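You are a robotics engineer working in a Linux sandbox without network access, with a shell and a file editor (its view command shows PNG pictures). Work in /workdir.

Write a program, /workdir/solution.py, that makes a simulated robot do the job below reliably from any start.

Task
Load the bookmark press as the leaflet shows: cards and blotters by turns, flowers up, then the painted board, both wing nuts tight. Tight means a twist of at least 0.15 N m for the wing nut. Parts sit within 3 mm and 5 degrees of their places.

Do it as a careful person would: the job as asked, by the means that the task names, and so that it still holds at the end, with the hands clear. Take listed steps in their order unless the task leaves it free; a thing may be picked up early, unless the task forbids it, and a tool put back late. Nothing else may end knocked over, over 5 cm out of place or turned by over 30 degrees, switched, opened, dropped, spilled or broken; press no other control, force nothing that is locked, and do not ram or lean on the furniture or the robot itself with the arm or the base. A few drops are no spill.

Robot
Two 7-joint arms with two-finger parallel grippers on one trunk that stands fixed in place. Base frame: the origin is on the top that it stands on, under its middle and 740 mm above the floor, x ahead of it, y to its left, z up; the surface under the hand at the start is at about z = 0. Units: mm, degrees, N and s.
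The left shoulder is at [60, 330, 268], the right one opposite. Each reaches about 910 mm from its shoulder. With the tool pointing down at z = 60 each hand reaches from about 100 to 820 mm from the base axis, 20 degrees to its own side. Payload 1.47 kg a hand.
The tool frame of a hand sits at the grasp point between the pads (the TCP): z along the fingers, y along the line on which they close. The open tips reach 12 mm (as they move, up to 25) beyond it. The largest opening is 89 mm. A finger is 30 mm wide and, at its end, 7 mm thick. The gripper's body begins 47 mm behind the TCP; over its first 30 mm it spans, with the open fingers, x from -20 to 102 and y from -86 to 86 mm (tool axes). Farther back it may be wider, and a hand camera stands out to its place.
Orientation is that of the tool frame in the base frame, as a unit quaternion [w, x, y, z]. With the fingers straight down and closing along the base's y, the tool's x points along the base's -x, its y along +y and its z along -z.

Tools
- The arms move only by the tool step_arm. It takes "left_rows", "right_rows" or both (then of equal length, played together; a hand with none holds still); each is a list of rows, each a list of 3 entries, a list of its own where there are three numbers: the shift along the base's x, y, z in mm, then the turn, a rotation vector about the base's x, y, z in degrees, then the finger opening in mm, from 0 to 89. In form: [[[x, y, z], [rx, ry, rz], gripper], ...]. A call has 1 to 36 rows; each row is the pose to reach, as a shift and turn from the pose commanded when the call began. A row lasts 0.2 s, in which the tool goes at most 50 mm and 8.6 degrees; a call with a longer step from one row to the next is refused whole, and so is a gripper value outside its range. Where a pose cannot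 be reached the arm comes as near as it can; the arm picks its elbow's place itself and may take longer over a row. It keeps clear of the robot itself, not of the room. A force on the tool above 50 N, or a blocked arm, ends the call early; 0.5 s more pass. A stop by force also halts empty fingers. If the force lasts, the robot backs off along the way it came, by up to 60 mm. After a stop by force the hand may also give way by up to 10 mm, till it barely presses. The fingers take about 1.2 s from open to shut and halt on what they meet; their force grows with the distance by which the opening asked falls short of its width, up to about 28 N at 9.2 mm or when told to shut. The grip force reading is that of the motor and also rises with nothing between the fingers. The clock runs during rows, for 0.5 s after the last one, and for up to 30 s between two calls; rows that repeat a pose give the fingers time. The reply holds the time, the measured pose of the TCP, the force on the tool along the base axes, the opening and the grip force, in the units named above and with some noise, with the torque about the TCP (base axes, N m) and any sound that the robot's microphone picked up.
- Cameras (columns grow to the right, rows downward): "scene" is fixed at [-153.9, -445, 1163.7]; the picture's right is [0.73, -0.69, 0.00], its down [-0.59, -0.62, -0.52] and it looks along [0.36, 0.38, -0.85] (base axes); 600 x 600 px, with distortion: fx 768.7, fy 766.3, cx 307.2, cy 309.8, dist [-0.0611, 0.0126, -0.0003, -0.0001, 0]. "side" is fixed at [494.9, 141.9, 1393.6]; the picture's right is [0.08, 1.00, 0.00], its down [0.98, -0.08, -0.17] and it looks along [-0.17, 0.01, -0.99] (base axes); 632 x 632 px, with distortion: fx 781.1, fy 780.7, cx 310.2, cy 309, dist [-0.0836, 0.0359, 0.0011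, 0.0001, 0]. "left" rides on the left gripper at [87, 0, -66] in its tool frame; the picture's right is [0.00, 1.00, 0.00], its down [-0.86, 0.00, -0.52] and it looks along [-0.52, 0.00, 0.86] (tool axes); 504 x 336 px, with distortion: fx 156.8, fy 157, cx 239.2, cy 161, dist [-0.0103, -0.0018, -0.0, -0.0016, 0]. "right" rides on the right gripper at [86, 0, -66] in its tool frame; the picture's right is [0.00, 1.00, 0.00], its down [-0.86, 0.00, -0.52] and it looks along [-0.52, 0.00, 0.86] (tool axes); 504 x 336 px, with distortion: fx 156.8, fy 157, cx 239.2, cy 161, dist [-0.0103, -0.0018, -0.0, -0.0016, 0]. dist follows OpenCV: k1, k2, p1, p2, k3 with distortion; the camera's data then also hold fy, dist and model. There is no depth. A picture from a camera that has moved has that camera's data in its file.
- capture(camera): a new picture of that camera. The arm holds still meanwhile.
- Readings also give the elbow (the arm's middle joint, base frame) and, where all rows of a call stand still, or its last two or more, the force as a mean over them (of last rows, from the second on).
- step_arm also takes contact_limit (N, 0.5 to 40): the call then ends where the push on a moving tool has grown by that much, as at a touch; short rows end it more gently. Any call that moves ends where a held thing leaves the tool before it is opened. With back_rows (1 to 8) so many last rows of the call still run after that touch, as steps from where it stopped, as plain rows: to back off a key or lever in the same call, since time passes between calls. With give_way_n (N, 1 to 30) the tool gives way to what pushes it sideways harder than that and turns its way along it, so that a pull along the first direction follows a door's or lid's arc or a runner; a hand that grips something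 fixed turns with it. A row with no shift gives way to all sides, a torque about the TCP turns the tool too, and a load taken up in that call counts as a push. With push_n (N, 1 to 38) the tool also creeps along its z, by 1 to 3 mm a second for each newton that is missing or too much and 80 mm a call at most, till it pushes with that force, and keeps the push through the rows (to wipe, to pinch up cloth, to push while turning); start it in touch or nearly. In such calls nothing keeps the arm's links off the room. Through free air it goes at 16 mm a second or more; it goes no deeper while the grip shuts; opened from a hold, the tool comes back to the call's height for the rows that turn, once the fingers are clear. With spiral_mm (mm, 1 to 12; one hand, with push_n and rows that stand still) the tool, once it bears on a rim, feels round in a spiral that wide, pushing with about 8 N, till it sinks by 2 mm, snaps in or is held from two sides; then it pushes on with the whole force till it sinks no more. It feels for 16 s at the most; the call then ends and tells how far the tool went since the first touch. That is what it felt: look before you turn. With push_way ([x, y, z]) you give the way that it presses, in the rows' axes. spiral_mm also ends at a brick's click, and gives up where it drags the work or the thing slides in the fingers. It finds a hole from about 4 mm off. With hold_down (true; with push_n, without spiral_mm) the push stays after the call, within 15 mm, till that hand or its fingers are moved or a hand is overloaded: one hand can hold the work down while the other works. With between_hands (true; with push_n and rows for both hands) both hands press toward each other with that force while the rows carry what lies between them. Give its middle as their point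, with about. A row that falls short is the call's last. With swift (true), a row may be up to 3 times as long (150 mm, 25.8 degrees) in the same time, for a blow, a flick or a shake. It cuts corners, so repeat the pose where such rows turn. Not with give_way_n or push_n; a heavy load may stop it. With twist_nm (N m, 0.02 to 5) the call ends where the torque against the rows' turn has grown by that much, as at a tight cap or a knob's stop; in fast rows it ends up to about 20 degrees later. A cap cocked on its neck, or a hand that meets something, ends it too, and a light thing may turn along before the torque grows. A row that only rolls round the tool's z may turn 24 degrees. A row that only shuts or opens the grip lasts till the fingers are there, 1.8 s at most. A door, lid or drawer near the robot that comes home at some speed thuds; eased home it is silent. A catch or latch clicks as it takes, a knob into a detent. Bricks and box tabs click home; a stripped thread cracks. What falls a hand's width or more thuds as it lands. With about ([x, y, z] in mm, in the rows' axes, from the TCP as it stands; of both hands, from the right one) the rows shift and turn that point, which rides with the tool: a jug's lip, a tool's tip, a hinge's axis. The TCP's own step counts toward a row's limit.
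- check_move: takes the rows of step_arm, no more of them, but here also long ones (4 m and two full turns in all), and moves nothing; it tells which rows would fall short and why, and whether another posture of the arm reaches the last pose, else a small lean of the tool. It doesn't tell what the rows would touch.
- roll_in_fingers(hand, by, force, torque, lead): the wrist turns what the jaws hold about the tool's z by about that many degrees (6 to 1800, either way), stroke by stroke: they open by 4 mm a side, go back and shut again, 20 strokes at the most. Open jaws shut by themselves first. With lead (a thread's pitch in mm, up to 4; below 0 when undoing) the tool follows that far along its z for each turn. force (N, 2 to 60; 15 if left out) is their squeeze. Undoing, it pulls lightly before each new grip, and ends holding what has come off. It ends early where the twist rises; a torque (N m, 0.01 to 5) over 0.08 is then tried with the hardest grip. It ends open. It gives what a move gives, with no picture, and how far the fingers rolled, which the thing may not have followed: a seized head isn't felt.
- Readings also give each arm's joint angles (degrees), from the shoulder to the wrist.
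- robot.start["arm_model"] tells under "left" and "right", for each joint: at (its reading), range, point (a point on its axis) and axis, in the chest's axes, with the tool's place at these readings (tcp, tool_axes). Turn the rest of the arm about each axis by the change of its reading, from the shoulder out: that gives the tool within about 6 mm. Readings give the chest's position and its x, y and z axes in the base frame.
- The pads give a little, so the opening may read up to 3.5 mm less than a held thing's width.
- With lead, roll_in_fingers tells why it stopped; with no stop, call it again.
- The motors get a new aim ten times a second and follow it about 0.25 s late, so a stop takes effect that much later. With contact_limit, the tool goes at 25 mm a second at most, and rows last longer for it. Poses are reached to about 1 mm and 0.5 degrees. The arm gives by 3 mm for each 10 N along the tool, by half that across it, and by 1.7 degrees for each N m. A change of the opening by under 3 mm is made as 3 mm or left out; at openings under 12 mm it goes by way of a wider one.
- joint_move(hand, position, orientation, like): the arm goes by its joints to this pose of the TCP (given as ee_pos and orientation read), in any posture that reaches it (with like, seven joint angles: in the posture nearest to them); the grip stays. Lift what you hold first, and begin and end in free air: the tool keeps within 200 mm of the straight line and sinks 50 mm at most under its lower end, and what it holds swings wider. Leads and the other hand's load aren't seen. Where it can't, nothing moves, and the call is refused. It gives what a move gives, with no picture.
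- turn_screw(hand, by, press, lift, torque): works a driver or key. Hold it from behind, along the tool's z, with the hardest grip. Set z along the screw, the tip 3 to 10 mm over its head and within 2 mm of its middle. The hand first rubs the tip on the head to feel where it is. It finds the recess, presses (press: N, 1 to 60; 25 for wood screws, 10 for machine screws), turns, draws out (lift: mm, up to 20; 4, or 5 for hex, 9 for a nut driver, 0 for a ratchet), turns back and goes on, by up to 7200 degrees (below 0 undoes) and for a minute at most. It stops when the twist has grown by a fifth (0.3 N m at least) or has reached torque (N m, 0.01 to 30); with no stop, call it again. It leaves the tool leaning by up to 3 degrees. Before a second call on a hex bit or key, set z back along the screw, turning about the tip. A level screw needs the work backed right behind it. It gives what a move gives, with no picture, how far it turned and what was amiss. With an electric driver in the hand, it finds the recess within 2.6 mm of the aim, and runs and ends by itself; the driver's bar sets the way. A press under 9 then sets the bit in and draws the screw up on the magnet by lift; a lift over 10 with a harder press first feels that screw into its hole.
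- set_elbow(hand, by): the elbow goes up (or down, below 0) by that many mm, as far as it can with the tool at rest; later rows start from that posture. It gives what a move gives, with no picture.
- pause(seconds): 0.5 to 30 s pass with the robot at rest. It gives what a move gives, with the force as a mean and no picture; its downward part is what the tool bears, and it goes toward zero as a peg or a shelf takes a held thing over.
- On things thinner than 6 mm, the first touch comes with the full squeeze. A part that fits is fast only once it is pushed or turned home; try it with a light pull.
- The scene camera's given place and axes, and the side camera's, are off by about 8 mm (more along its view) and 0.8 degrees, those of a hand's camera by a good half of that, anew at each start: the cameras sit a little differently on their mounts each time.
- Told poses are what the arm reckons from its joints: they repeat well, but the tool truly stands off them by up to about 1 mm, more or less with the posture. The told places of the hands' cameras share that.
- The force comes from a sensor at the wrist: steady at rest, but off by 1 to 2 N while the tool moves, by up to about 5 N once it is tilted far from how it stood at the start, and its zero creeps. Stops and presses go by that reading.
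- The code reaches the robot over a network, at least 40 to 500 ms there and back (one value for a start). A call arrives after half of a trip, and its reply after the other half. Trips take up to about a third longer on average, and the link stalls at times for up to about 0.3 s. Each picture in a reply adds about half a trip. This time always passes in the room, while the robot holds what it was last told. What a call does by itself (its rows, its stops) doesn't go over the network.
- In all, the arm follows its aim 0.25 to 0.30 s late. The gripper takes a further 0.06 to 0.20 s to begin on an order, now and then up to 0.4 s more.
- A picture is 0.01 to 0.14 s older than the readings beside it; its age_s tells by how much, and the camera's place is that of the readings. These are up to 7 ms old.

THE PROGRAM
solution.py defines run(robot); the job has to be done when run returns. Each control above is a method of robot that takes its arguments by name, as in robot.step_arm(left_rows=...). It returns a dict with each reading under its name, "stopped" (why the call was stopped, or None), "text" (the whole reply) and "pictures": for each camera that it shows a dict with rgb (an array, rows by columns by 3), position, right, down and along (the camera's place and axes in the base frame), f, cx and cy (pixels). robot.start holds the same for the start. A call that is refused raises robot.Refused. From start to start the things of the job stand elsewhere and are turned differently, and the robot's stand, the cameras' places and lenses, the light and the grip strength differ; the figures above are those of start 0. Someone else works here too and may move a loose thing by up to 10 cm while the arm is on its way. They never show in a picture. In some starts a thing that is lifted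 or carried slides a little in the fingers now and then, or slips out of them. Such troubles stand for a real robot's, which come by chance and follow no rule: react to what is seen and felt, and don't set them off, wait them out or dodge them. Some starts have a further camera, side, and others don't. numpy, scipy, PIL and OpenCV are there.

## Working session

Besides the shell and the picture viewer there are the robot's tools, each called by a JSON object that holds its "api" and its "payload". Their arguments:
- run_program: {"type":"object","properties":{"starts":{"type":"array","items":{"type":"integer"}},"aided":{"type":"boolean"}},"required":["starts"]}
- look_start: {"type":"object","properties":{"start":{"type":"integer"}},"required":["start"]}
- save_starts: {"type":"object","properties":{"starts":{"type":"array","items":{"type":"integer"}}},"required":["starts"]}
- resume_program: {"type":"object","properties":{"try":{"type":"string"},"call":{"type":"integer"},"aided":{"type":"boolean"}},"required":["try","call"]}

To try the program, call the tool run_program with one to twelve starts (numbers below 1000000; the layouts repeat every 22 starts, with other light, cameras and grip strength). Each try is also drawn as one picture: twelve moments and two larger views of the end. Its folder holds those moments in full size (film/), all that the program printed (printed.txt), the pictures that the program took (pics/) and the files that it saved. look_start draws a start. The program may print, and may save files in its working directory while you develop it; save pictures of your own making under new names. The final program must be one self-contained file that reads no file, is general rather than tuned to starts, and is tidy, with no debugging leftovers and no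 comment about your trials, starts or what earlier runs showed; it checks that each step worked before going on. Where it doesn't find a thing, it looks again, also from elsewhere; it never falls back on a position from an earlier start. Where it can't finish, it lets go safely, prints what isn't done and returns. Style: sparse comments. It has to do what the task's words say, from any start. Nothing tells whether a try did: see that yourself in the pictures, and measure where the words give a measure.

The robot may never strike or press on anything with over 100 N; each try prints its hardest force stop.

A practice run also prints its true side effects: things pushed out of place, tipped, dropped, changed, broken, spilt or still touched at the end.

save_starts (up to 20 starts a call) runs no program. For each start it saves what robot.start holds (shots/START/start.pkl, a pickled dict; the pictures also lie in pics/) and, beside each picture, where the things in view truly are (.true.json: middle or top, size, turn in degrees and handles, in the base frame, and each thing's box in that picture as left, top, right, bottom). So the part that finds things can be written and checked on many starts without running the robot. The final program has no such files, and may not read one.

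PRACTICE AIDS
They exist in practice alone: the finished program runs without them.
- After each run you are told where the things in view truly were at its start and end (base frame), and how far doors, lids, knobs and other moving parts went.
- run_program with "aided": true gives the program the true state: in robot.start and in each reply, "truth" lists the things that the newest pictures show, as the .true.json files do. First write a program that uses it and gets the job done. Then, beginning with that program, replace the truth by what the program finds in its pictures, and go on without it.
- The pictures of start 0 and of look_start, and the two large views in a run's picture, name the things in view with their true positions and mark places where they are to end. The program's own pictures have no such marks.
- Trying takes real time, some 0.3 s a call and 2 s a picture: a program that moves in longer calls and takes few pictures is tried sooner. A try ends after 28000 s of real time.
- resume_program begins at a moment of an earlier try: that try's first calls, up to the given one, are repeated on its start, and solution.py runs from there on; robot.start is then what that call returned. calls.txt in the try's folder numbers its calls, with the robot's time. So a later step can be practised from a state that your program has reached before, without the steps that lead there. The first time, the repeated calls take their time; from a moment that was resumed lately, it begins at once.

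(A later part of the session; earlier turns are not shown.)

```bash
cd /workdir && cat dev/src/g_job.py
```

```text
# ---------------------------------------------------------------- the job

SHEET_OPEN, SHEET_GRIP, SHEET_HOLD = 74.0, 51.0, 2 * HALF_WIDTH
TIP_DEPTH = {"base": 12.0, "card": 9.0, "daisy": 8.0, "fern": 8.0, "board": 9.0}
SURVEY = ((310, 480, 235), (310, 250, 235), (310, 20, 235), (190, 30, 170))
WING_GRIP_HEIGHT, NUT_OPEN = 34.0, 46.0
STEEPEST_PITCH, LOWEST_PITCH = 65.0, -29.0
TIGHT, TIGHT_ENOUGH = 0.28, 0.2


class Job:
    def __init__(self, robot):
        self.room = Room(robot.start)
        self.refused = robot.Refused
        self.arms = left, right = [Arm(robot, side, self.room) for side in ("left", "right")]
        left.other, right.other = right, left
        self.layers, self.layers_wanted = 0, 0
        self.sheets, self.nuts = {}, []
        self.surveys, self.stale = 0, True
        self.origin, self.stray = None, None
        self.started = set()
        self.random = np.random.default_rng(0)

    def steps(self):
        yield "finding the press and making room for the hands", self.ready_press
        yield "taking the painted board off the blotters", self.clear_blotters
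        for number in range(1, len(STACK)):
            yield f"layer {number} ({STACK[number]})", partial(self.load_layer, number)
        for name, end in (("first", -1), ("second", 1)):
            yield f"the {name} wing nut", partial(self.fasten, end)

    def persist(self, step, tries=8):
        for left in reversed(range(tries)):
            try:
                self.let_go()
                if self.stale:
                    self.survey()
                return step()
            except (Trouble, self.refused) as trouble:
                dbg('TROUBLE', trouble)
                if not left:
                    raise
                print(f"Looking again: {trouble}.")
                self.stale = True

    def let_go(self):
        """Puts down whatever a hand still holds."""
        for arm in self.arms:
            if arm.load and self.holds(arm):
                if arm.load == "nut":
                    arm.approach(self.nut_spots(arm, np.arange(0, 360, 45)) + offset(z=70))
                    arm.sink(20)
                else:
                    self.set_aside(arm, back=True)
            if arm.load or arm.asked_gap < NUT_OPEN:
                self.release(arm, max(NUT_OPEN, arm.gap + 18))

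    @staticmethod
    def holds(arm):
        return arm.gap > arm.asked_gap + 1.5

    def release(self, arm, gap):
        if arm.load in THICKNESS:
            self.stray = arm.load, offset(*arm.pose[:2], 25, arm.pose[3])
        arm.load = None
        arm.grip(min(gap, WIDE_OPEN))
        arm.rise(30, 15)

    # ------------------------------------------------------------ finding things

    def survey(self):
        """Looks over the whole table, each time from other places."""
        shots = []
        for arm in sorted(self.arms, key=lambda arm: -length(arm.pose[:3] - arm.rest[:3])):
            arm.park()
            arm.grip(WIDE_OPEN)
            own = []
            for x, y, z in SURVEY:
                shifts = self.random.uniform(-1, 1, (12, 6)) * [25, 25, 15, 12, 5, 0]
                arm.approach(offset(x, arm.sign * y, z, arm.sign * -95, 22) + shifts, np.arange(12) / 20)
                own.append(arm.shoot())
            if not self.surveys:
                arm.gains[:] = colour_gains(own[1:])
            shots += own
        self.surveys += 1
        self.room.learn(shots)
        spotted = {kind: [pose for pose in spot_sheets(shots, kind, top, MAP_LOW, MAP_HIGH, 7) if self.room.on_table(pose)]
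                   for kind, top in (("base", 14), ("card", 22), ("daisy", 20), ("fern", 20), ("board", 28))}
        uncovered = self.find_press(spotted[STACK[self.layers]])
        self.sheets = {kind: [pose for pose in spotted[kind] if sheet_distance(self.room.press, pose[None, :3]) > -15]
                       for kind in STACK[self.layers + 1:]}
        if self.stray and self.stray[0] in self.sheets:
            kind, place = self.stray
            self.sheets[kind].sort(key=lambda pose: length(pose[:2] - place[:2]))
            self.sheets[kind].insert(len(self.sheets[kind]) if uncovered else 0, place)
        points = cells(MAP_LOW, MAP_HIGH, 2, 7)
        allowed = self.room.on_table(points)
        for pose in sum(self.sheets.values(), [self.room.press]):
            allowed &= sheet_distance(pose, points) > 8
        self.nuts = spot_nuts(shots, points, allowed, 8)
        self.stale = not uncovered
        dbg('survey', uncovered, {k: [p[[0, 1, 3]].round().tolist() for p in v] for k, v in self.sheets.items()})

    def handiest(self, place):
        """The arm with more freedom above the place."""
        around = offset(*place[:2], 80, np.arange(0, 360, 30))
        return min(self.arms, key=lambda arm: np.minimum(arm.strain(around), 1.5).sum()
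                   + length(place[:2] - arm.links.shoulder[:2]) / 100)

    def find_press(self, candidates):
        """Tells whether the press shows as it should; if not, it counts as covered where it was last seen."""
        known = self.room.press
        if known is not None:
            candidates = [known] + [pose for pose in candidates if 40 < length(pose[:2] - known[:2]) < 130]
        for pose in candidates[:5]:
            self.room.press = pose if known is None else offset(*pose[:3], known[3] + wrap(pose[3] - known[3], 180))
            with suppress(Trouble):
                self.measure_press(self.handiest(pose), 2)
                return True
        self.room.press = known
        if known is None or not self.stray:
            raise Trouble("the press is not to be seen")
        return False

    def measure_press(self, arm, count=1, yaw=None):
        """Measures the press as this arm sees it and counts its layers. The first time, also the camera's mount."""
        for _ in range(3):
            guess = self.room.press
            points = to_world(guess, grid([-106, -82, 0, 82, 106], [-30, 0, 30], [0]))
            if arm.calibrated:
                shots = arm.views(points, count, (110, 130, 150), yaw=yaw, turning=1.5)
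            else:
                shots = arm.views(points, 6, (105, 140), (0, 20), turning=1.5)
            for layers in range(self.layers_wanted, self.layers - 1, -1):
                press = fit_press(shots, layers, guess, not arm.calibrated)
                if press is not None:
                    break
            else:
                break
            dbg('press', arm.side, layers, press, '' if arm.calibrated else arm.mount, truth(arm, 'base'))
            self.room.press, self.layers = press, layers
            if length(relative(guess, press)) < 20:
                arm.calibrated = True
                return press
        raise Trouble("the press is not as it should be")

    # ------------------------------------------------------------ sheets

    @staticmethod
    def sheet_grasps(kind, sheet):
        """Both ways to take a sheet by its long edges, a little toward the camera's end."""
        sheet = sheet - offset(roll=sheet[..., 5] * (np.abs(sheet[..., 5]) < 6))
        reach = tip_reach(SHEET_HOLD)
        grasps = compose(sheet[..., None, :], offset([-4, 4], 0, reach - TIP_DEPTH[kind], [0, 180]))
        tips = to_world(grasps, grid([-PAD_HALF, PAD_HALF], [-HALF_WIDTH, HALF_WIDTH], [-reach]))
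        return grasps + offset(z=np.maximum(0, 0.5 - tips[..., 2].min(-1)))

    def arm_for(self, kind, *sheets):
        strains = [sum(arm.strain(self.sheet_grasps(kind, sheet), True).min() for sheet in sheets)
                   + length(sheets[0][:2] - arm.links.shoulder[:2]) / 1000 + arm.setbacks for arm in self.arms]
        return self.arms[np.argmin(strains)] if np.isfinite(min(strains)) else None

    def hover_over(self, arm, kind, sheet):
        """Closes in on a sheet by sight; returns its pose and the grasp under the hand."""
        for _ in range(5):
            sheet = sheet_near([arm.shoot()], kind, sheet, None if kind == "base" else self.room.press)
            if sheet is None:
                raise Trouble(f"the {kind} is not where it was")
            dbg('sheet', sheet, truth(arm, kind, sheet))
            if sheet[2] < THICKNESS[kind] + 3:
                sheet[4:] = 0
            grasps = self.sheet_grasps(kind, sheet)
            misses = length(relative(grasps + offset(z=45), arm.pose))
            grasp = grasps[misses.argmin()]
            if misses.min() < 9:
                return sheet, grasp
            if length(relative(grasp, arm.pose)[[0, 1, 3]]) < 25:
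                arm.move(grasp + offset(z=45))
            else:
                arm.approach(grasps, above=45)
        raise Trouble(f"the {kind} does not lie still")

    def pick_sheet(self, arm, kind, sheet):
        if arm is None:
            raise Trouble(f"the {kind} is out of reach")
        arm.grip(SHEET_OPEN)
        grasps = self.sheet_grasps(kind, sheet)
        arm.approach(grasps, above=125 - grasps[0, 2])
        for _ in range(5):
            sheet, grasp = self.hover_over(arm, kind, sheet)
            self.pinch_sheet(arm, sheet, grasp)
            arm.load, arm.held = kind, relative(arm.pose, offset(*sheet[:3], *grasp[3:]))
            if self.holds(arm):
                arm.run(between([arm.aim, arm.aim + offset(z=25)], 10))
            if self.holds(arm):
                on_rails = abs(sheet[2] - THICKNESS[kind] - RAIL_TOP) < 3 and length(sheet[4:]) < 4
                self.origin = sheet * [1, 1, 1, 1, 0, 0] if on_rails and not self.stale else None
                return
            self.release(arm, SHEET_OPEN)
        raise Trouble(f"the {kind} does not stay in the fingers")

    @staticmethod
    def pinch_sheet(arm, sheet, grasp):
        """Shuts the fingers on a sheet's edges. If it lies flat on something, they are pressed down meanwhile."""
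        flat = sheet[2] < 7
        if flat:
            arm.grip(SHEET_HOLD + 7)
        arm.move(compose(grasp, offset(z=22)), 20)
        if arm.run(between([arm.aim, arm.unwrapped(grasp + offset(z=2 * flat))], 4), contact_limit=4) or flat:
            arm.run(np.tile(arm.aim, (6, 1)), push_n=5)
            arm.asked_gap = SHEET_GRIP
            arm.run(np.tile(arm.aim, (6, 1)), push_n=8)
        else:
            arm.grip(SHEET_GRIP)

    def sheet_in_hand(self, arm):
        """Measures the held sheet's pose in the hand's frame."""
        kind = arm.load
        if not self.holds(arm):
            raise Trouble(f"the {kind} slipped out")
        shot = arm.shoot()
        for shift in offset([0, 12, -12, 0, 0], pitch=[0, 0, 0, 12, -12]):
            guess = compose(arm.pose, arm.held * [1, 0, 1, 0, 1, 0] + shift)
            pose = fit_sheet([shot], kind, guess, THICKNESS[kind], PINCHED)
            if pose is not None:
                arm.held = relative(arm.pose, pose)
                dbg('held', arm.held)
                return arm.held
        self.origin = None
        raise Trouble(f"the {kind} is askew in the fingers")

    def taken(self):
        sheets = sum(self.sheets.values(), [self.room.press])
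        return [(pose, True) for pose in sheets if pose is not None] + [(place, False) for place in self.nuts[:3]]

    def sheet_spots(self, kind, near):
        """Free places on the table for a sheet, and their costs."""
        x, y, yaw = grid(np.arange(160, 620, 20), np.arange(-600, 601, 20), np.arange(0, 180, 15)).T
        spots = offset(x, y, THICKNESS[kind], yaw)
        room = self.room.free_radius(to_world(spots, grid(np.arange(-80, 81, 20), [0], [0])), self.taken()).min(1)
        costs = length(spots[:, :2] - near[:2]) / 300 + 3 * np.exp((45 - room) / 15)
        if self.room.press is not None:
            costs += 3 * np.exp(-sheet_distance(self.room.press, spots[:, :3]) / 100)
        order = np.argsort(costs)
        order = order[room[order] > 42][:300]
        if not len(order):
            raise Trouble(f"there is no free place for the {kind}")
        return spots[order], costs[order]

    def set_aside(self, arm, rate=lambda spots: 0, back=False):
        """Lays the held sheet on the table, or back on the tray's rails; returns where."""
        kind, origin, self.origin = arm.load, self.origin, None
        spots, costs = (origin[None], 0) if back and origin is not None else self.sheet_spots(kind, arm.pose)
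        costs = np.tile(costs + rate(spots), 2)
        spots = np.vstack([spots, spots + offset(yaw=180)])
        hands = compose(spots, inverse(arm.held))
        k = arm.approach(hands, costs, above=25)
        if not self.holds(arm):
            raise Trouble(f"the {kind} slipped out")
        arm.sink(hands[k, 2] - 2, 3)
        self.release(arm, SHEET_OPEN)
        self.stray = None
        return spots[k]

    @staticmethod
    def bolt_strains(arm, press, end):
        """Hand poses on a bolt, each with the strain of a clockwise half turn from there."""
        x, y, _ = np.moveaxis(to_world(press, [[end * HOLE_X, 0, 0]]), -1, 0)
        hands = offset(x, y, BOLT_TOP + WING_GRIP_HEIGHT - 8, np.arange(0, 360, 30))
        strain = arm.strain(hands)
        wrist = arm.links.natural(hands.reshape(-1, 6))[:, 6].reshape(strain.shape)
        past_end = np.abs(np.abs(np.roll(wrist, 3, -1) - wrist) + np.abs(np.roll(wrist, 6, -1) - np.roll(wrist, 3, -1)) - 180) > 30
        return hands, np.where(past_end, np.inf, np.max([np.roll(strain, k, -1) for k in range(7)], 0))

    def press_strain(self, presses):
        laying = sum(arm.strain(self.sheet_grasps("base", presses) + offset(z=20), True).min(-1) for arm in self.arms)
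        return laying + sum(np.min([self.bolt_strains(arm, presses, end)[1].min(-1) for arm in self.arms], 0)
                            for end in (-1, 1))

    def ready_press(self):
        press = self.room.press
        dbg('press strain', self.press_strain(press))
        if self.press_strain(press) > 2.2:
            arm = self.arm_for("base", press)
            self.pick_sheet(arm, "base", press)
            self.room.bare |= sheet_distance(press, self.room.points) < 8
            self.room.press = None
            arm.calibrated = arm.other.calibrated = False
            self.room.press = self.set_aside(arm, lambda spots: 2 * self.press_strain(spots))
        for arm in self.arms:
            if not arm.calibrated:
                self.measure_press(arm)

    def loose(self, kind):
        if not self.sheets[kind]:
            raise Trouble(f"no {kind} is to be seen")
        return self.sheets[kind][0]

    def clear_blotters(self):
        board = self.loose("board")
        blotters = self.sheets["daisy"][:1] + self.sheets["fern"][:1]
        apart = len(blotters) == 2 and min(sheet_distance(b, to_world(board, PLAIN_PARTS)).min() for b in blotters) > 30
        if self.stale or not apart and self.room.free_radius(to_world(board, grid([-80, 80], [-42, 42], [0])), []).min() == 0:
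            arm = self.arm_for("board", board)
            self.pick_sheet(arm, "board", board)
            self.sheets["board"] = [self.set_aside(arm)]
            shots = arm.views(to_world(board, PLAIN_PARTS), 1, (200,), (20,))
            for kind in ("daisy", "fern"):
                self.sheets[kind] = spot_sheets(shots, kind, 20, board[:2] - 330, board[:2] + 330, 1) or self.sheets[kind]

    def load_layer(self, number):
        self.layers_wanted, kind = number, STACK[number]
        if self.layers == number:
            return
        sheet = self.loose(kind)
        arm = self.arm_for(kind, sheet, self.room.press + offset(z=15))
        if arm is None:
            giver = self.arm_for(kind, sheet)
            self.pick_sheet(giver, kind, sheet)
            arm = giver.other
            sheet = self.set_aside(giver, lambda spots: 3 * arm.strain(self.sheet_grasps(kind, spots), True).min(-1))
        ways = self.room.press + offset(z=THICKNESS[kind] + 25, yaw=[0, 180])
        costs = arm.strain(ways, True) + np.minimum(arm.strain(compose(ways, offset(z=70))), 2)
        flip = offset(yaw=180 * costs.argmin())
        if not self.stale:
            self.measure_press(arm, yaw=ways[costs.argmin(), 3])
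        self.pick_sheet(arm, kind, sheet)
        self.sheets[kind].pop(0)
        self.thread_sheet(arm, self.room.press + flip)
        self.measure_press(arm, yaw=arm.pose[3])
        if self.layers < number:
            raise Trouble(f"the {kind} is not on the stack")
        self.stray = None

    def thread_sheet(self, arm, press):
        """Brings both holes of the held sheet over the bolts and lets it down on the stack."""
        kind = arm.load
        thickness = THICKNESS[kind]
        over = offset(*press[:2], BOLT_TOP + thickness, press[3])
        arm.approach(compose(over, inverse(arm.held))[None], above=25)
        self.sheet_in_hand(arm)
        for attempt in range(9):
            trial = over + self.random.normal(0, [0.4, 0.4, 0, 0.25, 0, 0]) * np.sqrt(attempt)
            hand = compose(trial, inverse(arm.held))
            arm.move(hand + offset(z=9), 10)
            tips = to_world(hand, grid([-PAD_HALF, PAD_HALF], [0], [-tip_reach(SHEET_HOLD)]))[:, 2].min()
            lowest = hand[2] - min(tips, BOLT_TOP) + press[2] + 1.5
            arm.sink(max(lowest, hand[2] - 7), 1.5)
            sheet = compose(arm.pose, self.sheet_in_hand(arm))
            dbg('threaded', attempt, relative(over, sheet), truth(arm, kind, sheet), truth(arm, 'base'))
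            if to_world(sheet, grid([-HOLE_X, HOLE_X], [0], [-thickness]))[:, 2].max() < BOLT_TOP - 4.5:
                arm.sink(lowest, 4, 5)
                return self.release(arm, SHEET_OPEN)
            arm.rise(10, 5)
        raise Trouble(f"the {kind} does not go over the bolts")
```

```bash
cd /workdir && cat dev/src/h_nuts.py dev/src/z_run.py dev/x1.py dev/dbg.py dev/o.sh dev/build.py
```

```text
    # ------------------------------------------------------------ nuts

    def see_nut(self, arm, near):
        """The pose of the nut near this place, or None, and the relief round it."""
        shots = arm.views(np.r_[near[:2], 6] + grid([-16, 0, 16], [-16, 0, 16], [0]), 3, (75, 95, 115), (0, 20))
        relief = Relief(shots, near)
        around = relief.at(near[:2] + grid([-12, 0, 12], [-12, 0, 12]))
        floors = [z for z in (0, TRAY_FLOOR) if z in around] or [0, TRAY_FLOOR]
        nut, score = fit_nut(shots, near, 12, floors)
        dbg('nut', arm.side, near, nut, to_world(nut, NUT_MIDDLE)[0], round(score, 2), truth(arm, 'nut', near))
        return nut if score > 0.22 else None, relief

    def find_nut(self):
        while self.nuts:
            place = self.nuts.pop(0)
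            nut, relief = self.see_nut(self.handiest(place), place)
            if nut is not None:
                return nut, relief
        raise Trouble("no wing nut is to be seen")

    def nut_spots(self, arm, yaws):
        """A few free places where this arm can work on a nut, each with all the yaws."""
        places = grid(np.arange(160, 600, 15), np.arange(-600, 601, 15), [0])
        room = self.room.free_radius(places, self.taken())
        places, room = places[room > 36], room[room > 36]
        strain = arm.strain(offset(places[:, :1], places[:, 1:2], WING_GRIP_HEIGHT, np.arange(0, 360, 60)))
        costs = (3 * np.minimum(strain, 1.5).mean(1) + length(places - self.room.press[:3]) / 600 + np.exp((36 - room) / 15))
        spots = []
        for k in np.argsort(costs):
            if costs[k] < costs.min() + 0.8 and all(length(places[k] - spot) > 50 for spot in spots):
                spots.append(places[k])
        if not spots:
            raise Trouble("there is no free place for the nut")
        return np.vstack([offset(*spot, yaws) for spot in spots[:12]])

    def shift_nut(self, worker, nut, relief, daring):
        """Stands a lying nut on its hub if a hand can, else lays it where the worker will be able to."""
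        hands, gaps, doubt = nut_grasps(nut, relief.at)
        stands = axes_of(compose(offset(pitch=LOWEST_PITCH), relative(hands, nut)))[:, 2, 2] > 0.9
        costs = doubt + 2.0 * ~stands + daring * self.random.random(len(hands))
        few = np.argsort(costs)[:2500]
        few = few[doubt[few] < 9]
        options = [costs[few] + arm.strain(hands[few]) + 0.5 * (arm is not worker) for arm in self.arms]
        arm = self.arms[np.argmin([option.min(initial=np.inf) for option in options])]
        k = few[arm.approach(hands[few], costs[few], above=40)]
        hand = hands[k]
        dbg('grasp', arm.side, hand, round(gaps[k]), round(doubt[k], 2), stands[k])
        arm.grip(gaps[k])
        arm.move(hand + offset(z=22), 10)
        if arm.sink(hand[2] + 4, 3) or arm.sink(hand[2] - 1.5, 1):
            arm.rise(1.5 + 0.3 * max(0, arm.force[2]))
        arm.grip(max(0, gaps[k] - 24))
        arm.load = "nut"
        arm.rise(30, 10)
        if not self.holds(arm):
            self.release(arm, NUT_OPEN)
            return to_world(nut, NUT_MIDDLE)[0]

        spots = self.nut_spots(worker, np.arange(0, 360, 15))
        turned = offset(yaw=spots[:, 3], pitch=LOWEST_PITCH if stands[k] else hand[4])
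        laid = compose(turned, relative(hand, nut))
        tips = to_world(turned, grid([-PAD_HALF, PAD_HALF], [0], [-tip_reach(arm.gap)]))
        turned[:, :2] = spots[:, :2] - to_world(laid, NUT_MIDDLE)[:, 0, :2]
        turned[:, 2] = -tips[..., 2].min(1)
        next_yaws = bearing(axes_of(laid)[:, None, :, 2]) + [-20, 0, 20]
        costs = 0 if stands[k] else np.minimum(worker.strain(offset(spots[:, :1], spots[:, 1:2], 25, next_yaws, STEEPEST_PITCH)), 2).sum(1)
        place = arm.approach(turned, costs, above=22)
        if arm.sink(turned[place, 2] + 6, 3) or arm.sink(turned[place, 2] + 0.5, 1):
            arm.rise(0.3 * max(0, arm.force[2]))
        self.release(arm, max(NUT_OPEN, arm.gap + 12))
        return spots[place, :3]

    def take_nut(self, arm, nut):
        """Centres a standing nut by its wing tips, then takes it by the faces of its wings."""
        yaws, turns = grid([90, 270], [-90, 90]).T
        tips = offset(*nut[:2], nut[2] + WING_GRIP_HEIGHT, nut[3] + yaws)
        faces = tips + offset(yaw=turns)
        k = arm.approach(tips, arm.strain(faces) + arm.strain((tips + faces) / 2), above=25)
        arm.grip(NUT_OPEN + 4)
        arm.sink(tips[k, 2] - 3, 4)
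        arm.grip(26)
        centred = arm.pose
        if abs(arm.gap - 2 * WING[:, 0].max()) > 2.5:
            raise Trouble("the nut does not stand between the fingers")
        arm.grip(NUT_OPEN + 4)
        arm.move(np.r_[centred[:2], faces[k, 2:]])
        arm.grip(0)
        arm.load = "nut"
        arm.held = relative(arm.pose, np.r_[centred[:2], nut[2], arm.pose[3:]])
        dbg('taken', arm.held, truth(arm, 'nut', nut))
        arm.rise(30, 10)

    @staticmethod
    def on_wings(arm):
        return abs(arm.gap - 2 * WING_HALF) < 1.5

    def start_nut(self, arm, end):
        """Sets the held nut on the bolt's tip and turns it till a light pull shows it to be fast."""
        hands, strains = self.bolt_strains(arm, self.room.press, end)
        hands[:, 2] = BOLT_TOP
        hands = compose(hands, inverse(arm.held))
        hand = hands[arm.approach(hands, 3 * strains, above=20)]
        arm.sag = np.zeros(3)
        for spiral in (0, 4, 7):
            arm.move(hand + offset(z=7), 10)
            if not self.on_wings(arm):
                raise Trouble("the nut slipped")
            arm.run(np.tile(arm.aim, (3, 1)))
            free = arm.force[2]
            arm.sink(hand[2] - 6, 1)
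            dbg('on bolt', arm.pose - hand, truth(arm, 'nut', hand), truth(arm, 'base'))
            if spiral:
                arm.run(np.tile(arm.aim, (3, 1)), push_n=6, spiral_mm=spiral)
            start = np.r_[arm.pose[:2] if spiral else hand[:2], hand[2] - 2, hand[3:]]
            self.turn_nut(arm, start, 180, 5, 22, twist_nm=0.08)
            arm.move(np.r_[start[:2], arm.pose[2] + 5, arm.aim[3:]], 2)
            arm.run(np.tile(arm.aim, (3, 1)))
            dbg('pull', free - arm.force[2], truth(arm, 'nut', hand), truth(arm, 'base'))
            if free - arm.force[2] > 0.6:
                self.started.add(end)
                arm.load = None
                arm.rise(-5, 2)
                return start
            arm.rise(10)
        raise Trouble("the nut does not catch the thread")

    @staticmethod
    def turn_nut(arm, start, by, push, step, **options):
        """Turns clockwise under a push. The push bends the arm aside, which is learnt and made up for."""
        shift = ((start - arm.aim)[:3] - push * arm.sag) * [1, 1, 0]
        yaws = np.r_[0, np.linspace(0, -by, int(np.ceil(by / step)) + 1), [-by] * 2]
        stopped = arm.play([[shift.tolist(), [0, 0, yaw], 0] for yaw in yaws.tolist()], push_n=push, **options)
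        if not stopped and push >= 10:
            arm.sag += 0.4 * ((arm.pose - start)[:3] - 0.15 * arm.force) / push
        return stopped

    def find_wings(self, arm, start):
        """Takes the wings of a nut on the bolt, near this pose; returns the pose that does, or None."""
        for above, yaw in grid([1.5, 4.5], [0, -60, -120]):
            hand = start + offset(z=above, yaw=yaw)
            arm.move(hand)
            arm.idle_twist += (arm.twist - arm.idle_twist) / 3
            arm.grip(0)
            if self.on_wings(arm):
                return hand
            arm.grip(NUT_OPEN)
        return None

    def regrip(self, arm, start):
        """Lets go of the wings and takes them again half a turn back."""
        arm.asked_gap = NUT_OPEN
        arm.run(np.tile(np.r_[start[:2], arm.pose[2] + 1, arm.aim[3:]], (4, 1)))
        back = (start[3] - arm.aim[3] + 90) % 360 - 90
        arm.play([[[0, 0, 0], [0, 0, yaw], NUT_OPEN] for yaw in np.linspace(0, back, 10)[1:].tolist()])
        if self.find_wings(arm, start) is None:
            raise Trouble("the nut is not on the bolt")

    def screw_down(self, arm, start):
        """Turns the nut down by half turns, pressing so that the loose press doesn't turn along."""
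        strokes, twists = 0, None
        while strokes < 20:
            left = 180 - ((start[3] - arm.aim[3] + 90) % 360 - 90)
            if left < 5:
                if twists:
                    self.ease_off(arm, start)
                strokes += 1
                self.regrip(arm, start + offset(z=-min(6, strokes / 2)))
            elif twists is None:
                twists = [] if self.turn_nut(arm, start, left, 10, 22, twist_nm=0.08) else None
                dbg('stroke', strokes, arm.sag, truth(arm, 'nut', start), truth(arm, 'board'))
            else:
                self.turn_nut(arm, start, min(left, 8), 34, 3)
                twists.append(arm.twist - arm.idle_twist)
                dbg('tighten', twists[-1], truth(arm, 'nut', start), truth(arm, 'board'))
                if twists[-1] >= TIGHT or len(twists) > 2 and min(twists[-3:]) >= TIGHT_ENOUGH:
                    self.ease_off(arm, start)
                    return self.release(arm, NUT_OPEN)
                if len(twists) > 12 or len(twists) > 4 and twists[-1] < 0.08:
                    twists = None
        self.ease_off(arm, start)
        raise Trouble("the nut does not get tight")

    @staticmethod
    def ease_off(arm, start):
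        ends = [arm.aim, np.r_[start[:2], arm.aim[2:]]]
        arm.run(np.linspace(*ends, 4)[[1, 2, 3, 3, 3, 3, 3, 3]], push_n=2)

    def fasten(self, end):
        def screwing_arm(place):
            return min(self.arms, key=lambda arm: self.bolt_strains(arm, self.room.press, end)[1].min()
                       + length(place[:2] - arm.links.shoulder[:2]) / 1000 + arm.setbacks)

        if end in self.started:
            arm = screwing_arm(self.room.press)
            hands, strains = self.bolt_strains(arm, self.measure_press(arm, 3), end)
            start = hands[arm.approach(hands, 3 * strains, above=25)]
            arm.grip(NUT_OPEN)
            if self.find_wings(arm, start) is not None:
                return self.screw_down(arm, start + offset(z=5))
            self.started.remove(end)
        nut, relief = self.find_nut()
        arm = screwing_arm(nut)
        self.measure_press(arm, 3)
        for attempt in range(8):
            place = self.shift_nut(arm, nut, relief, 0.5 * max(0, attempt - 1)) if nut[5] else nut[:3]
            nut, relief = self.see_nut(arm, place)
            if nut is None:
                raise Trouble("the nut is not where it should be")
            if nut[5] == 0:
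                self.take_nut(arm, nut)
                return self.screw_down(arm, self.start_nut(arm, end))
        raise Trouble("the nut does not stand up")


def run(robot):
    job = Job(robot)
    steps = list(job.steps())
    try:
        while steps:
            dbg('STEP', steps[0][0])
            job.persist(steps[0][1])
            steps.pop(0)
        print("The press is loaded and both wing nuts are tight.")
    except (Trouble, robot.Refused) as trouble:
        print(f"Stopped: {trouble}. Not done: {', '.join(name for name, _ in steps)}.")
    for finish in (job.let_go, job.arms[0].park, job.arms[1].park):
        try:
            finish()
        except (Trouble, robot.Refused) as trouble:
            print(f"Could not clear a hand: {trouble}.")

_steps=Job.steps
def _thin(self):
    arm=self.arms[1]; sheet=self.loose('daisy')
    for i in range(5):
        dbg('THIN',i); self.pick_sheet(arm,'daisy',sheet); self.sheet_in_hand(arm); sheet=self.set_aside(arm); self.sheets['daisy']=[sheet]
def steps(self):
    S=list(_steps(self))
    return S[:2]+[('thin',lambda:_thin(self))]+S[2:]
Job.steps=steps


import pickle as _pk, time as _tm, os as _os
_out=[None]; _n=[0]; _t0=_tm.time()
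np.set_printoptions(suppress=True,precision=2,linewidth=250,legacy='1.25')
def dbg(*a):
    if _out[0] is None: _out[0]=open('out.txt','w',buffering=1)
    if a[0]=='STEP': a+=('real',round(_tm.time()-_t0))
    print(*[' '.join(str(x).split()) if not isinstance(x,str) else x for x in a],file=_out[0])
def keep(picture,arm):
    _n[0]+=1
    p=dict(picture); p['rgb']=cv2.imencode('.png',np.asarray(p['rgb']))[1]
    with open('shots.pkl','ab') as f: _pk.dump((p,arm.gains,arm.mount,arm.pose,arm.gap,arm.load in THICKNESS,arm.side,_T[0]),f)
    return _n[0]-1
_T=[[]]
def truth(arm,name,near=None):
    t=[t for t in _T[0] if name in t['name'] and 'tray' not in t['name']]
    if near is not None: t.sort(key=lambda t:np.linalg.norm(np.array(t['centre'][:2])-near[:2]))
    return ('T',t[0]['centre'],t[0]['yaw'],t[0]['tilt']) if t else ''
class _Spy:
    def __init__(s,r): s.r=r; s.start=r.start; s.Refused=r.Refused
    def __getattr__(s,n):
        def f(**k):
            r=getattr(s.r,n)(**k)
            if r.get('truth'): _T[0]=r['truth']
            if n=='check_move' and 'short' in r['text']: dbg('  check',r['text'][r['text'].find('('):][:90])
            return r
        return f
_run=run
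def run(robot): _run(_Spy(robot))
#!/bin/bash
# o.sh run pattern before after [max]
grep -v 'check (\|^spot\|^no route' /workdir/runs/$1/out.txt | sed -e 's/stopped in row/STOP/; s/ (\(left\|right\) hand)//; s/the force on the tool changed.*/touch/; s/; the commanded.*//; s/contact_limit/cl/' | awk '/^shot/{printf " #%s",$2; next}{printf "\n%s",$0}' | grep -m ${5:-1} -B $3 -A $4 -- "$2" | cut -c1-200
import glob,sys,re
s=''.join(open(f).read() for f in sorted(glob.glob('/workdir/dev/src/*.py')))
if 'final' in sys.argv: s=''.join(l for l in s.splitlines(True) if not l.lstrip().startswith('dbg('))
else: s+=open('/workdir/dev/dbg.py').read()
for f in sys.argv[1:]:
    if f.endswith('.py'): s+=open(f).read()
compile(s,'solution.py','exec'); open('/workdir/solution.py','w').write(s); print(s.count('\n'),'lines')
```

```bash
cd /workdir && cat dev/src/b_shot.py dev/src/c_sheet.py
```

```text
# ---------------------------------------------------------------- pictures

TABLE, GREY, TRAY, WOOD, PINK, YELLOW, LEAF, PETAL, DARK = range(9)
# log(red / green) and log(blue / green), once the picture is balanced on the table's colour
HUES = ((TABLE, -0.12, 0.13), (TABLE, -0.25, 0.2), (GREY, 0.0, 0.01), (GREY, 0.03, -0.07), (TRAY, -0.13, -0.1),
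        (TRAY, -0.12, -0.25), (WOOD, 0.15, -0.22), (WOOD, 0.2, -0.38), (WOOD, 0.3, -0.6), (WOOD, 0.4, -0.9),
        (PINK, 0.22, 0.1), (PINK, 0.38, 0.1), (YELLOW, 0.03, -0.4), (YELLOW, 0.05, -0.65), (LEAF, -0.3, -0.6),
        (PETAL, 0.75, -0.3), (PETAL, 0.2, 0.45))


def hues_of(rgb, gains=1):
    unclipped = np.where(rgb > 250, 1.1 * rgb, rgb).astype(np.float32)
    soft = cv2.GaussianBlur(unclipped * gains, (0, 0), 0.8) + 4
    return np.log(soft[..., ::2] / soft[..., 1:2])


def colour_gains(shots):
    """Channel gains that give the table top, the commonest bluish thing, its usual colour."""
    hues = np.vstack([hues_of(shot.raw)[:180:2, 130:370:2].reshape(-1, 2) for shot in shots])
    blueness = hues[:, 1] - hues[:, 0]
    table = np.median(hues[blueness > np.percentile(blueness, 65)], 0)
    for _ in range(4):
        table = np.median(hues[length(hues - table) < 0.06], 0)
    red, blue = np.exp(HUES[0][1:] - table)
    return np.float32([red, 1, blue])


def hidden_by_hand(points, gap):
    """Which points of the hand's frame the fingers hide from the camera."""
    ray = points - LENS
    share = (-PAD_HALF - LENS[0]) / np.maximum(ray[..., :1], 1e-6)
    _, y, z = np.moveaxis(LENS + share * ray, -1, 0)
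    fingers = (z > -tip_reach(gap) - 10) & (1.45 * np.abs(y) > gap / 2 - 7) & (np.abs(y) < gap / 2 + 26)
    return (share[..., 0] < 1) & (fingers | (z > np.where(np.abs(y) < gap / 4, 38, 26)))


class Shot:
    """A picture of a hand camera. The mount is the camera's own shift and turn from its told place."""

    def __init__(self, picture, gains, mount, hand, gap, pillars):
        self.raw, self.gains = np.asarray(picture["rgb"]), gains
        self.told_place = np.array(picture["position"], float)
        self.told_axes = Rotation.from_matrix(np.array([picture[k] for k in ("right", "down", "along")]).T).as_matrix()
        self.focus = np.array([picture["f"], picture.get("fy", picture["f"])])
        self.centre = np.array([picture["cx"], picture["cy"]])
        self.dist = picture.get("dist", np.zeros(5))
        self.mount, self.hand, self.gap, self.pillars = mount, hand, gap, pillars

    @cached_property
    def rgb(self):
        return self.raw.astype(np.float32) * self.gains

    @cached_property
    def hues(self):
        return hues_of(self.raw, self.gains)

    @cached_property
    def labels(self):
        known = np.float32(HUES)
        labels = known[length(self.hues[:, :, None] - known[:, 1:]).argmin(-1), 0].astype(np.uint8)
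        labels[cv2.blur(self.rgb, (3, 3)).max(-1) < 40] = DARK
        return labels

    @property
    def place(self):
        return self.told_place + self.told_axes @ self.mount[:3]

    def project(self, points, mount=None):
        seen = to_local(self.mount if mount is None else mount, (points - self.told_place) @ self.told_axes)
        x, y = np.moveaxis(np.clip(seen[..., :2] / np.maximum(seen[..., 2:], 1e-3), -2, 2), -1, 0)
        k1, k2, p1, p2, _ = self.dist
        r = x * x + y * y
        gain = 1 + k1 * r + k2 * r * r
        return np.stack([x * gain + 2 * p1 * x * y + p2 * (r + 2 * x * x),
                         y * gain + p1 * (r + 2 * y * y) + 2 * p2 * x * y], -1) * self.focus + self.centre

    def sees(self, points):
        pixels = self.project(points)
        seen = ((pixels > 4) & (pixels < np.array(self.labels.shape[::-1]) - 5)).all(-1)
        seen &= unit(points - self.place) @ self.told_axes[:, 2] > 0.47
        for pillar in self.pillars:
            seen &= segment_distance(pillar[:2], self.place[:2], points[..., :2]) > 60
        return seen & ~hidden_by_hand(to_local(self.hand, points), self.gap)

    def read(self, image, points):
        return sample(image, self.project(points))

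    def share(self, labels):
        return cv2.GaussianBlur(np.isin(self.labels, labels).astype(np.float32), (0, 0), 0.7)


def sample(image, pixels):
    count = pixels.size // 2
    where = np.resize(pixels.astype(np.float32), (count // 1024 + 1, 1024, 2))
    way = cv2.INTER_NEAREST if image.dtype == np.uint8 else cv2.INTER_LINEAR
    values = cv2.remap(image, where, None, way, borderMode=cv2.BORDER_REPLICATE)
    return values.reshape((-1,) + image.shape[2:])[:count].reshape(pixels.shape[:-1] + image.shape[2:])


def cells(low, high, step, z=0.0):
    xs, ys = np.arange(low[0], high[0], step), np.arange(low[1], high[1], step)
    return grid(xs, ys, [z]).reshape(len(xs), len(ys), 3)


def mosaic(shots, points):
    """The share of each label at each point; steep, near views count most."""
    votes = np.zeros(points.shape[:-1] + (DARK + 1,), np.float32)
    for shot in shots:
        weight = shot.sees(points) * (300 / length(points - shot.place)) ** 6
        votes += weight[..., None] * (shot.read(shot.labels, points)[..., None] == np.arange(DARK + 1))
    return votes / (votes.sum(-1, keepdims=True) + 1e-3)


# ---------------------------------------------------------------- seeing sheets

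TAN = [WOOD, YELLOW]
GROUND = {"base": TAN, "card": TAN, "daisy": [PINK], "fern": TAN, "board": TAN}
MOTIF = {"base": TAN, "card": [WOOD], "daisy": [PINK, GREY], "fern": [YELLOW, LEAF], "board": [PETAL]}
MOTIF_SHARE = {"base": 1.0, "card": 1.0, "daisy": 0.8, "fern": 0.8, "board": 0.3}
PLAIN_PARTS = np.vstack([grid(np.arange(-92, 93, 8), [-22, 22], [0]), grid([-93, 93], [-14, -8, 8, 14], [0])])
MIDDLE_PART = grid(np.arange(-48, 49, 4), [-8, -4, 0, 4, 8], [0])
# how far a fitted pose may stray from its guess
LOOSE = np.array([20.0, 20, 8, 10, 5, 3])
FALLEN = np.array([20.0, 20, 20, 10, 10, 15])
FLAT = np.array([20.0, 20, 0.5, 10, 0.1, 0.1])
STACKED = np.array([20.0, 20, 3, 10, 0.3, 0.2])
PINCHED = np.array([15.0, 2, 5, 1, 8, 0.2])


def window_mean(image, window):
    return cv2.filter2D(image, -1, window.astype(np.float32) / window.sum(), borderType=cv2.BORDER_CONSTANT)


def spot_sheets(shots, kind, top, low, high, count):
    """Rough poses of the patches that look most like a sheet of this kind."""
    points = cells(low, high, 4, top)
    seen = mosaic(shots, points)
    ground, motif = seen[..., GROUND[kind]].sum(-1), seen[..., MOTIF[kind]].sum(-1)
    around = 1 - ground - seen[..., GREY] - (kind == "base") * seen[..., TRAY] / 2
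    patch = cells((-116, -116), (117, 117), 4)
    yaws = np.arange(0, 180, 4.0)
    scores = []
    for yaw in yaws:
        out = sheet_distance(offset(yaw=yaw), patch)
        middle = (out < -18) & (length(patch) < 50)
        scores.append(window_mean(ground, (out < 0) & (out > -14)) * window_mean(around, (out > 3) & (out < 13))
                      * np.minimum(1, window_mean(motif, middle) / MOTIF_SHARE[kind]))
    best, turned = np.max(scores, 0), yaws[np.argmax(scores, 0)]
    found = []
    while len(found) < count and best.max() > 0.3:
        k = np.unravel_index(best.argmax(), best.shape)
        found.append(offset(*points[k], turned[k]))
        best[sheet_distance(found[-1], points) < 22] = 0
    return found


def sheet_outline(eye, depth):
    """Points, tangents and outward normals of a sheet's silhouette, seen from the eye."""
    sides, ends = grid(np.arange(-96, 97, 4), [-1, 1], [0]), grid([-1, 1], np.arange(-24, 25, 2), [0])
    points = np.vstack([sides * [1, HALF_WIDTH, 0], ends * [HALF_LENGTH, 1, 0]])
    normals = np.vstack([sides * [0, 1, 0], ends * [1, 0, 0]])
    points[((eye - points) * normals).sum(1) > 0, 2] = -depth
    return points, np.cross(UP, normals), normals


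def find_edges(shot, ground, pose, outline, reach):
    """Where the ground colour ends along each normal: points, pixels, their normals, and the normals sought."""
    points, tangents, normals = outline
    seen = shot.sees(to_world(pose, points))
    if not seen.any():
        return points[:0], points[:0, :2], points[:0, :2], normals[:0], normals[:0]
    pixels, ahead, beyond = (shot.project(to_world(pose, (points + 0.2 * way)[seen])) for way in (0, tangents, normals))
    across = unit(ahead - pixels)[:, ::-1] * [1, -1]
    across *= np.sign(((beyond - pixels) * across).sum(1, keepdims=True))
    steps = np.arange(-reach, reach + 0.1, 0.5)
    line = pixels[:, None] + steps[:, None] * across[:, None]
    drop = sample(ground, line - 1.5 * across[:, None]) - sample(ground, line + 1.5 * across[:, None])
    edges = pixels + steps[(drop * (1 - 0.3 * np.abs(steps) / reach)).argmax(1), None] * across
    fine = np.arange(-2.5, 2.6, 0.5)
    for _ in range(3):
        colours = sample(shot.rgb, edges[:, None] + fine[:, None] * across[:, None])
        outer, contrast = colours[:, -1], colours[:, 0] - colours[:, -1]
        # leave out the outer colour's own direction, so that shadows beside the edge don't count
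        contrast -= outer * ((contrast * outer).sum(1) / ((outer ** 2).sum(1) + 2000))[:, None]
        level = (colours - outer[:, None]) @ unit(contrast)[:, :, None]
        inside = np.clip(level / np.maximum(level[:, :1], 1), 0, 1)
        edges += (0.5 * inside.sum(1) - 2.75) * across
    good = (drop.max(1) > 0.4) & (level[:, 0, 0] > 9)
    return points[seen][good], edges[good], across[good], normals[seen][good], normals[seen]


def fit_outline(shots, kind, guess, depth, freedom, calibrate):
    """Fits a pose, and perhaps the camera's mount, to edges. Also gives the share of edges that agree,
    lengthwise or crosswise, whichever is less."""
    grounds = [shot.share(GROUND[kind]) for shot in shots]
    spread = np.r_[freedom, 0.3, [5, 5, 5, 0.6, 0.6, 0.6] if calibrate else []]
    prior = np.r_[guess, np.zeros(len(spread) - 6)]
    state = np.r_[guess, 0, shots[0].mount if calibrate else []]

    def misses(x):
        return np.concatenate([((shot.project(to_world(x[:6], points), x[7:] if calibrate else None) - edges)
                                * across).sum(1) + x[6] for shot, (points, edges, across, *_) in zip(shots, found)])

    for reach in (14, 8, 4, 2.5):
        found = [find_edges(shot, ground, state[:6], sheet_outline(to_local(state[:6], shot.place)[0], depth), reach)
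                 for shot, ground in zip(shots, grounds)]
        for scale in (reach, reach / 3, reach / 6):
            weights = 1 / np.hypot(1, misses(state) / scale)
            state = optimize.least_squares(lambda x: np.r_[weights * misses(x), (x - prior) / spread],
                                           state, method="lm", xtol=1e-5, ftol=1e-3).x
        if calibrate:
            shots[0].mount[:] = state[7:]
    met, sought = (np.vstack([f[k] for f in found])[:, :2] ** 2 for k in (3, 4))
    return state[:6], (met[np.abs(misses(state)) < 1.1].sum(0) / np.maximum(sought.sum(0), 16)).min()


def colour_share(shots, labels, points):
    seen = mosaic(shots, points)
    return seen[:, labels].sum() / max(seen[:, :DARK].sum(), 0.3 * len(points))


def fit_sheet(shots, kind, guess, depth, freedom=LOOSE, calibrate=False):
    """The pose of a sheet near the guess, or None if there is none."""
    pose, agreeing = fit_outline(shots, kind, guess, depth, freedom, calibrate)
    plain = colour_share(shots, GROUND[kind], to_world(pose, PLAIN_PARTS))
    motif = colour_share(shots, MOTIF[kind], to_world(pose, MIDDLE_PART))
    dbg('fit', kind, len(shots), pose, round(agreeing, 2), round(plain, 2), round(motif, 2))
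    return pose if agreeing > 0.35 and plain > 0.65 and motif > 0.6 * MOTIF_SHARE[kind] else None


def bolts_show(shots, kind, pose):
    """Whether both bolts show against the sheet, as far as they are seen from the side."""
    shanks = grid([-HOLE_X, HOLE_X], [0], np.arange(4, BOLT_TOP - pose[2], 1.5))
    covered = []
    for shot in shots:
        eye = to_local(pose, shot.place)[0]
        behind = eye + (shanks - eye) * eye[2] / (eye[2] - shanks[:, 2:])
        telling = (length((behind - shanks)[:, :2]) > HOLE_RADIUS + 2.5) & (sheet_distance(offset(), behind) < -2)
        points = to_world(pose, shanks)
        covered.extend((shot.read(shot.share(GROUND[kind]), points) < 0.7)[telling & shot.sees(points)])
    dbg('bolts', len(covered), np.sum(covered))
    return np.sum(covered) >= 0.3 * len(covered) - 2


def fit_press(shots, layers, guess, calibrate):
    """The pose of the press's top if the press is near the guess and holds so many layers, else None."""
    kind, top = STACK[layers], sum(THICKNESS[kind] for kind in STACK[:layers + 1])

    def roughs():
        yield offset(*guess[:2], top, guess[3])
        yield from spot_sheets(shots[-1:], kind, top, guess[:2] - 220, guess[:2] + 220, 3)

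    for rough in roughs():
        if length(rough[:2] - guess[:2]) < 115:
            depth = THICKNESS[kind] if kind == "daisy" else top
            pose = fit_sheet(shots, kind, rough, depth, FLAT if calibrate else STACKED, calibrate)
            if pose is not None and abs(pose[2] - top) < (2 if layers < 2 else 3.5) and bolts_show(shots, kind, pose):
                return offset(*pose[:2], top, guess[3] + wrap(pose[3] - guess[3], 180))
            if calibrate:
                shots[0].mount[:] = 0
    return None


def sheet_near(shots, kind, guess, press):
    """The pose of the loose sheet of this kind that is nearest to the guess, or None."""
    for freedom, tops, tilts in ((LOOSE, [guess[2]], offset()[None]),
                                 (FALLEN, [5, 30, 55], offset(pitch=[0, 15, -15, 0, 0], roll=[0, 0, 0, 35, -35]))):
        roughs = [pose for top in tops for pose in spot_sheets(shots, kind, top, guess[:2] - 220, guess[:2] + 220, 3)]
        for rough in sorted(roughs, key=lambda pose: length(pose[:2] - guess[:2]))[:4]:
            for tilt in tilts:
                pose = fit_sheet(shots, kind, rough + tilt, THICKNESS[kind], freedom)
                if pose is not None and not (press is not None and is_top_of(press, pose)):
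                    return pose
    return None


def is_top_of(press, pose):
    x, y, z, yaw, pitch, _ = relative(press, pose)
    return max(abs(x), abs(y), abs(wrap(yaw, 180))) < 5 and z < 4 and abs(pitch) < 3
```

```bash
cd /workdir && ls runs | tail -8; grep -n 'TROUBLE\|STEP\|THIN' runs/019_start0/out.txt | head -40; dev/o.sh 019_start0 'TROUBLE' 22 2
```

```text
018_start5
018_start7
019_start0
019_start18
019_start20
019_start4
019_start5
019_start6
1:STEP finding the press and making room for the hands real 0
72:STEP taking the painted board off the blotters real 93
93:STEP thin real 117
94:THIN 0
115:THIN 1
146:THIN 2
168:THIN 3
199:THIN 4
221:STEP layer 1 (card) real 248
249:TROUBLE the card slipped out
323:TROUBLE the card does not lie still
390:TROUBLE the left hand finds no way there
411:TROUBLE the left hand finds no way there
441:TROUBLE the left hand finds no way there
461:TROUBLE the left hand finds no way there
481:TROUBLE the left hand finds no way there
501:TROUBLE the left hand finds no way there
  l 302.9 [298.3 161.9 129.5 83.51 0.08 -0.09] 88.9 [0.3, 0.2, -0.1] -0.01    #38
fit card 1 [313.11 150.53 13.39 83.54 0.1 0. ] 0.94 1.0 1.0
fit card 1 [313.11 150.53 13.39 83.54 0.1 0. ] 0.94 1.0 1.0
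fit base 1 [313.15 150.52 13.07 83.55 0.05 0. ] 0.94 1.0 1.0
bolts 7 7
press left 0 [313.15 150.52 14. 83.55 0. 0. ]  ('T', [313.0, 151.0, 25.0], -97.0, 0)
  l 305.1 [298.1 162.1 129.7 83.35 -0.01 -0.16] 74.1 [0.4, 0.4, 0.0] -0.01   
  l 308.4 [383.8 434.8 124.7 88.22 0.08 0.08] 74.1 [0.4, 0.3, -0.1] -0.01    #39
fit card 1 [388.34 441.33 22.04 89.97 0.19 -0.16] 0.86 1.0 1.0
sheet [388.34 441.33 22.04 89.97 0.19 -0.16] ('T', [389.0, 442.0, 20.0], -90.0, 0)
  l 310.2 [388.1 437.1 79.9 90. 0.16 0.32] 74.1 [0.2, 0.0, -0.1] -0.01    #40
fit card 1 [388.05 440.81 27.99 90.12 -3.55 0.03] 0.63 1.0 1.0
sheet [388.05 440.81 27.99 90.12 -3.55 0.03] ('T', [389.0, 442.0, 20.0], -90.0, 0)
  l 312.7 [388.3 435.2 62. 90. -3.56 0. ] 74.1 [0.5, 0.1, -0.1] -0.01   
  l 314.7 [388.2 436.2 40.9 90. -3.56 0. ] 74.1 [0.5, 0.1, 0.0] 0.0 {'cl': 4}  
  l 316.8 [388.8 436.4 42.2 90.09 -3.32 -0.25] 55.9 [-0.1, 0.5, 2.2] -0.01   
  l 318.2 [388.1 436.9 65.9 90. -3.4 -0.16] 55.9 [0.3, 0.1, -0.4] 0.0   
  l 321.3 [313. 146.9 94.8 83.68 0.06 -0.41] 55.9 [0.3, 0.0, -0.2] -0.01    #41
fit card 1 [312.07 151.28 79.27 84.59 -0.26 -0.43] 0.6 1.0 1.0
held [ 4.27 1.51 -15.51 0.91 -0.32 -0.02]
  l 323.0 [314. 146.6 79.3 82.78 0.32 -0.02] 55.9 [0.3, 0.3, 0.2] -0.01   
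  l 324.1 [314.1 146.4 76.2 82.78 0.32 -0.02] 49.8 [0.4, 0.1, -0.1] 0.0 {'cl': 3} STOP 3: the held thing left the tool
TROUBLE the card slipped out
  l 325.5 [314.1 146.4 76.2 82.78 0.32 -0.02] 67.6 [0.3, 0.1, 0.1] 0.0   
  l 326.7 [314.1 146.4 105.8 82.71 0.24 -0.1 ] 67.6 [0.6, 0.3, 0.1] -0.01   
```

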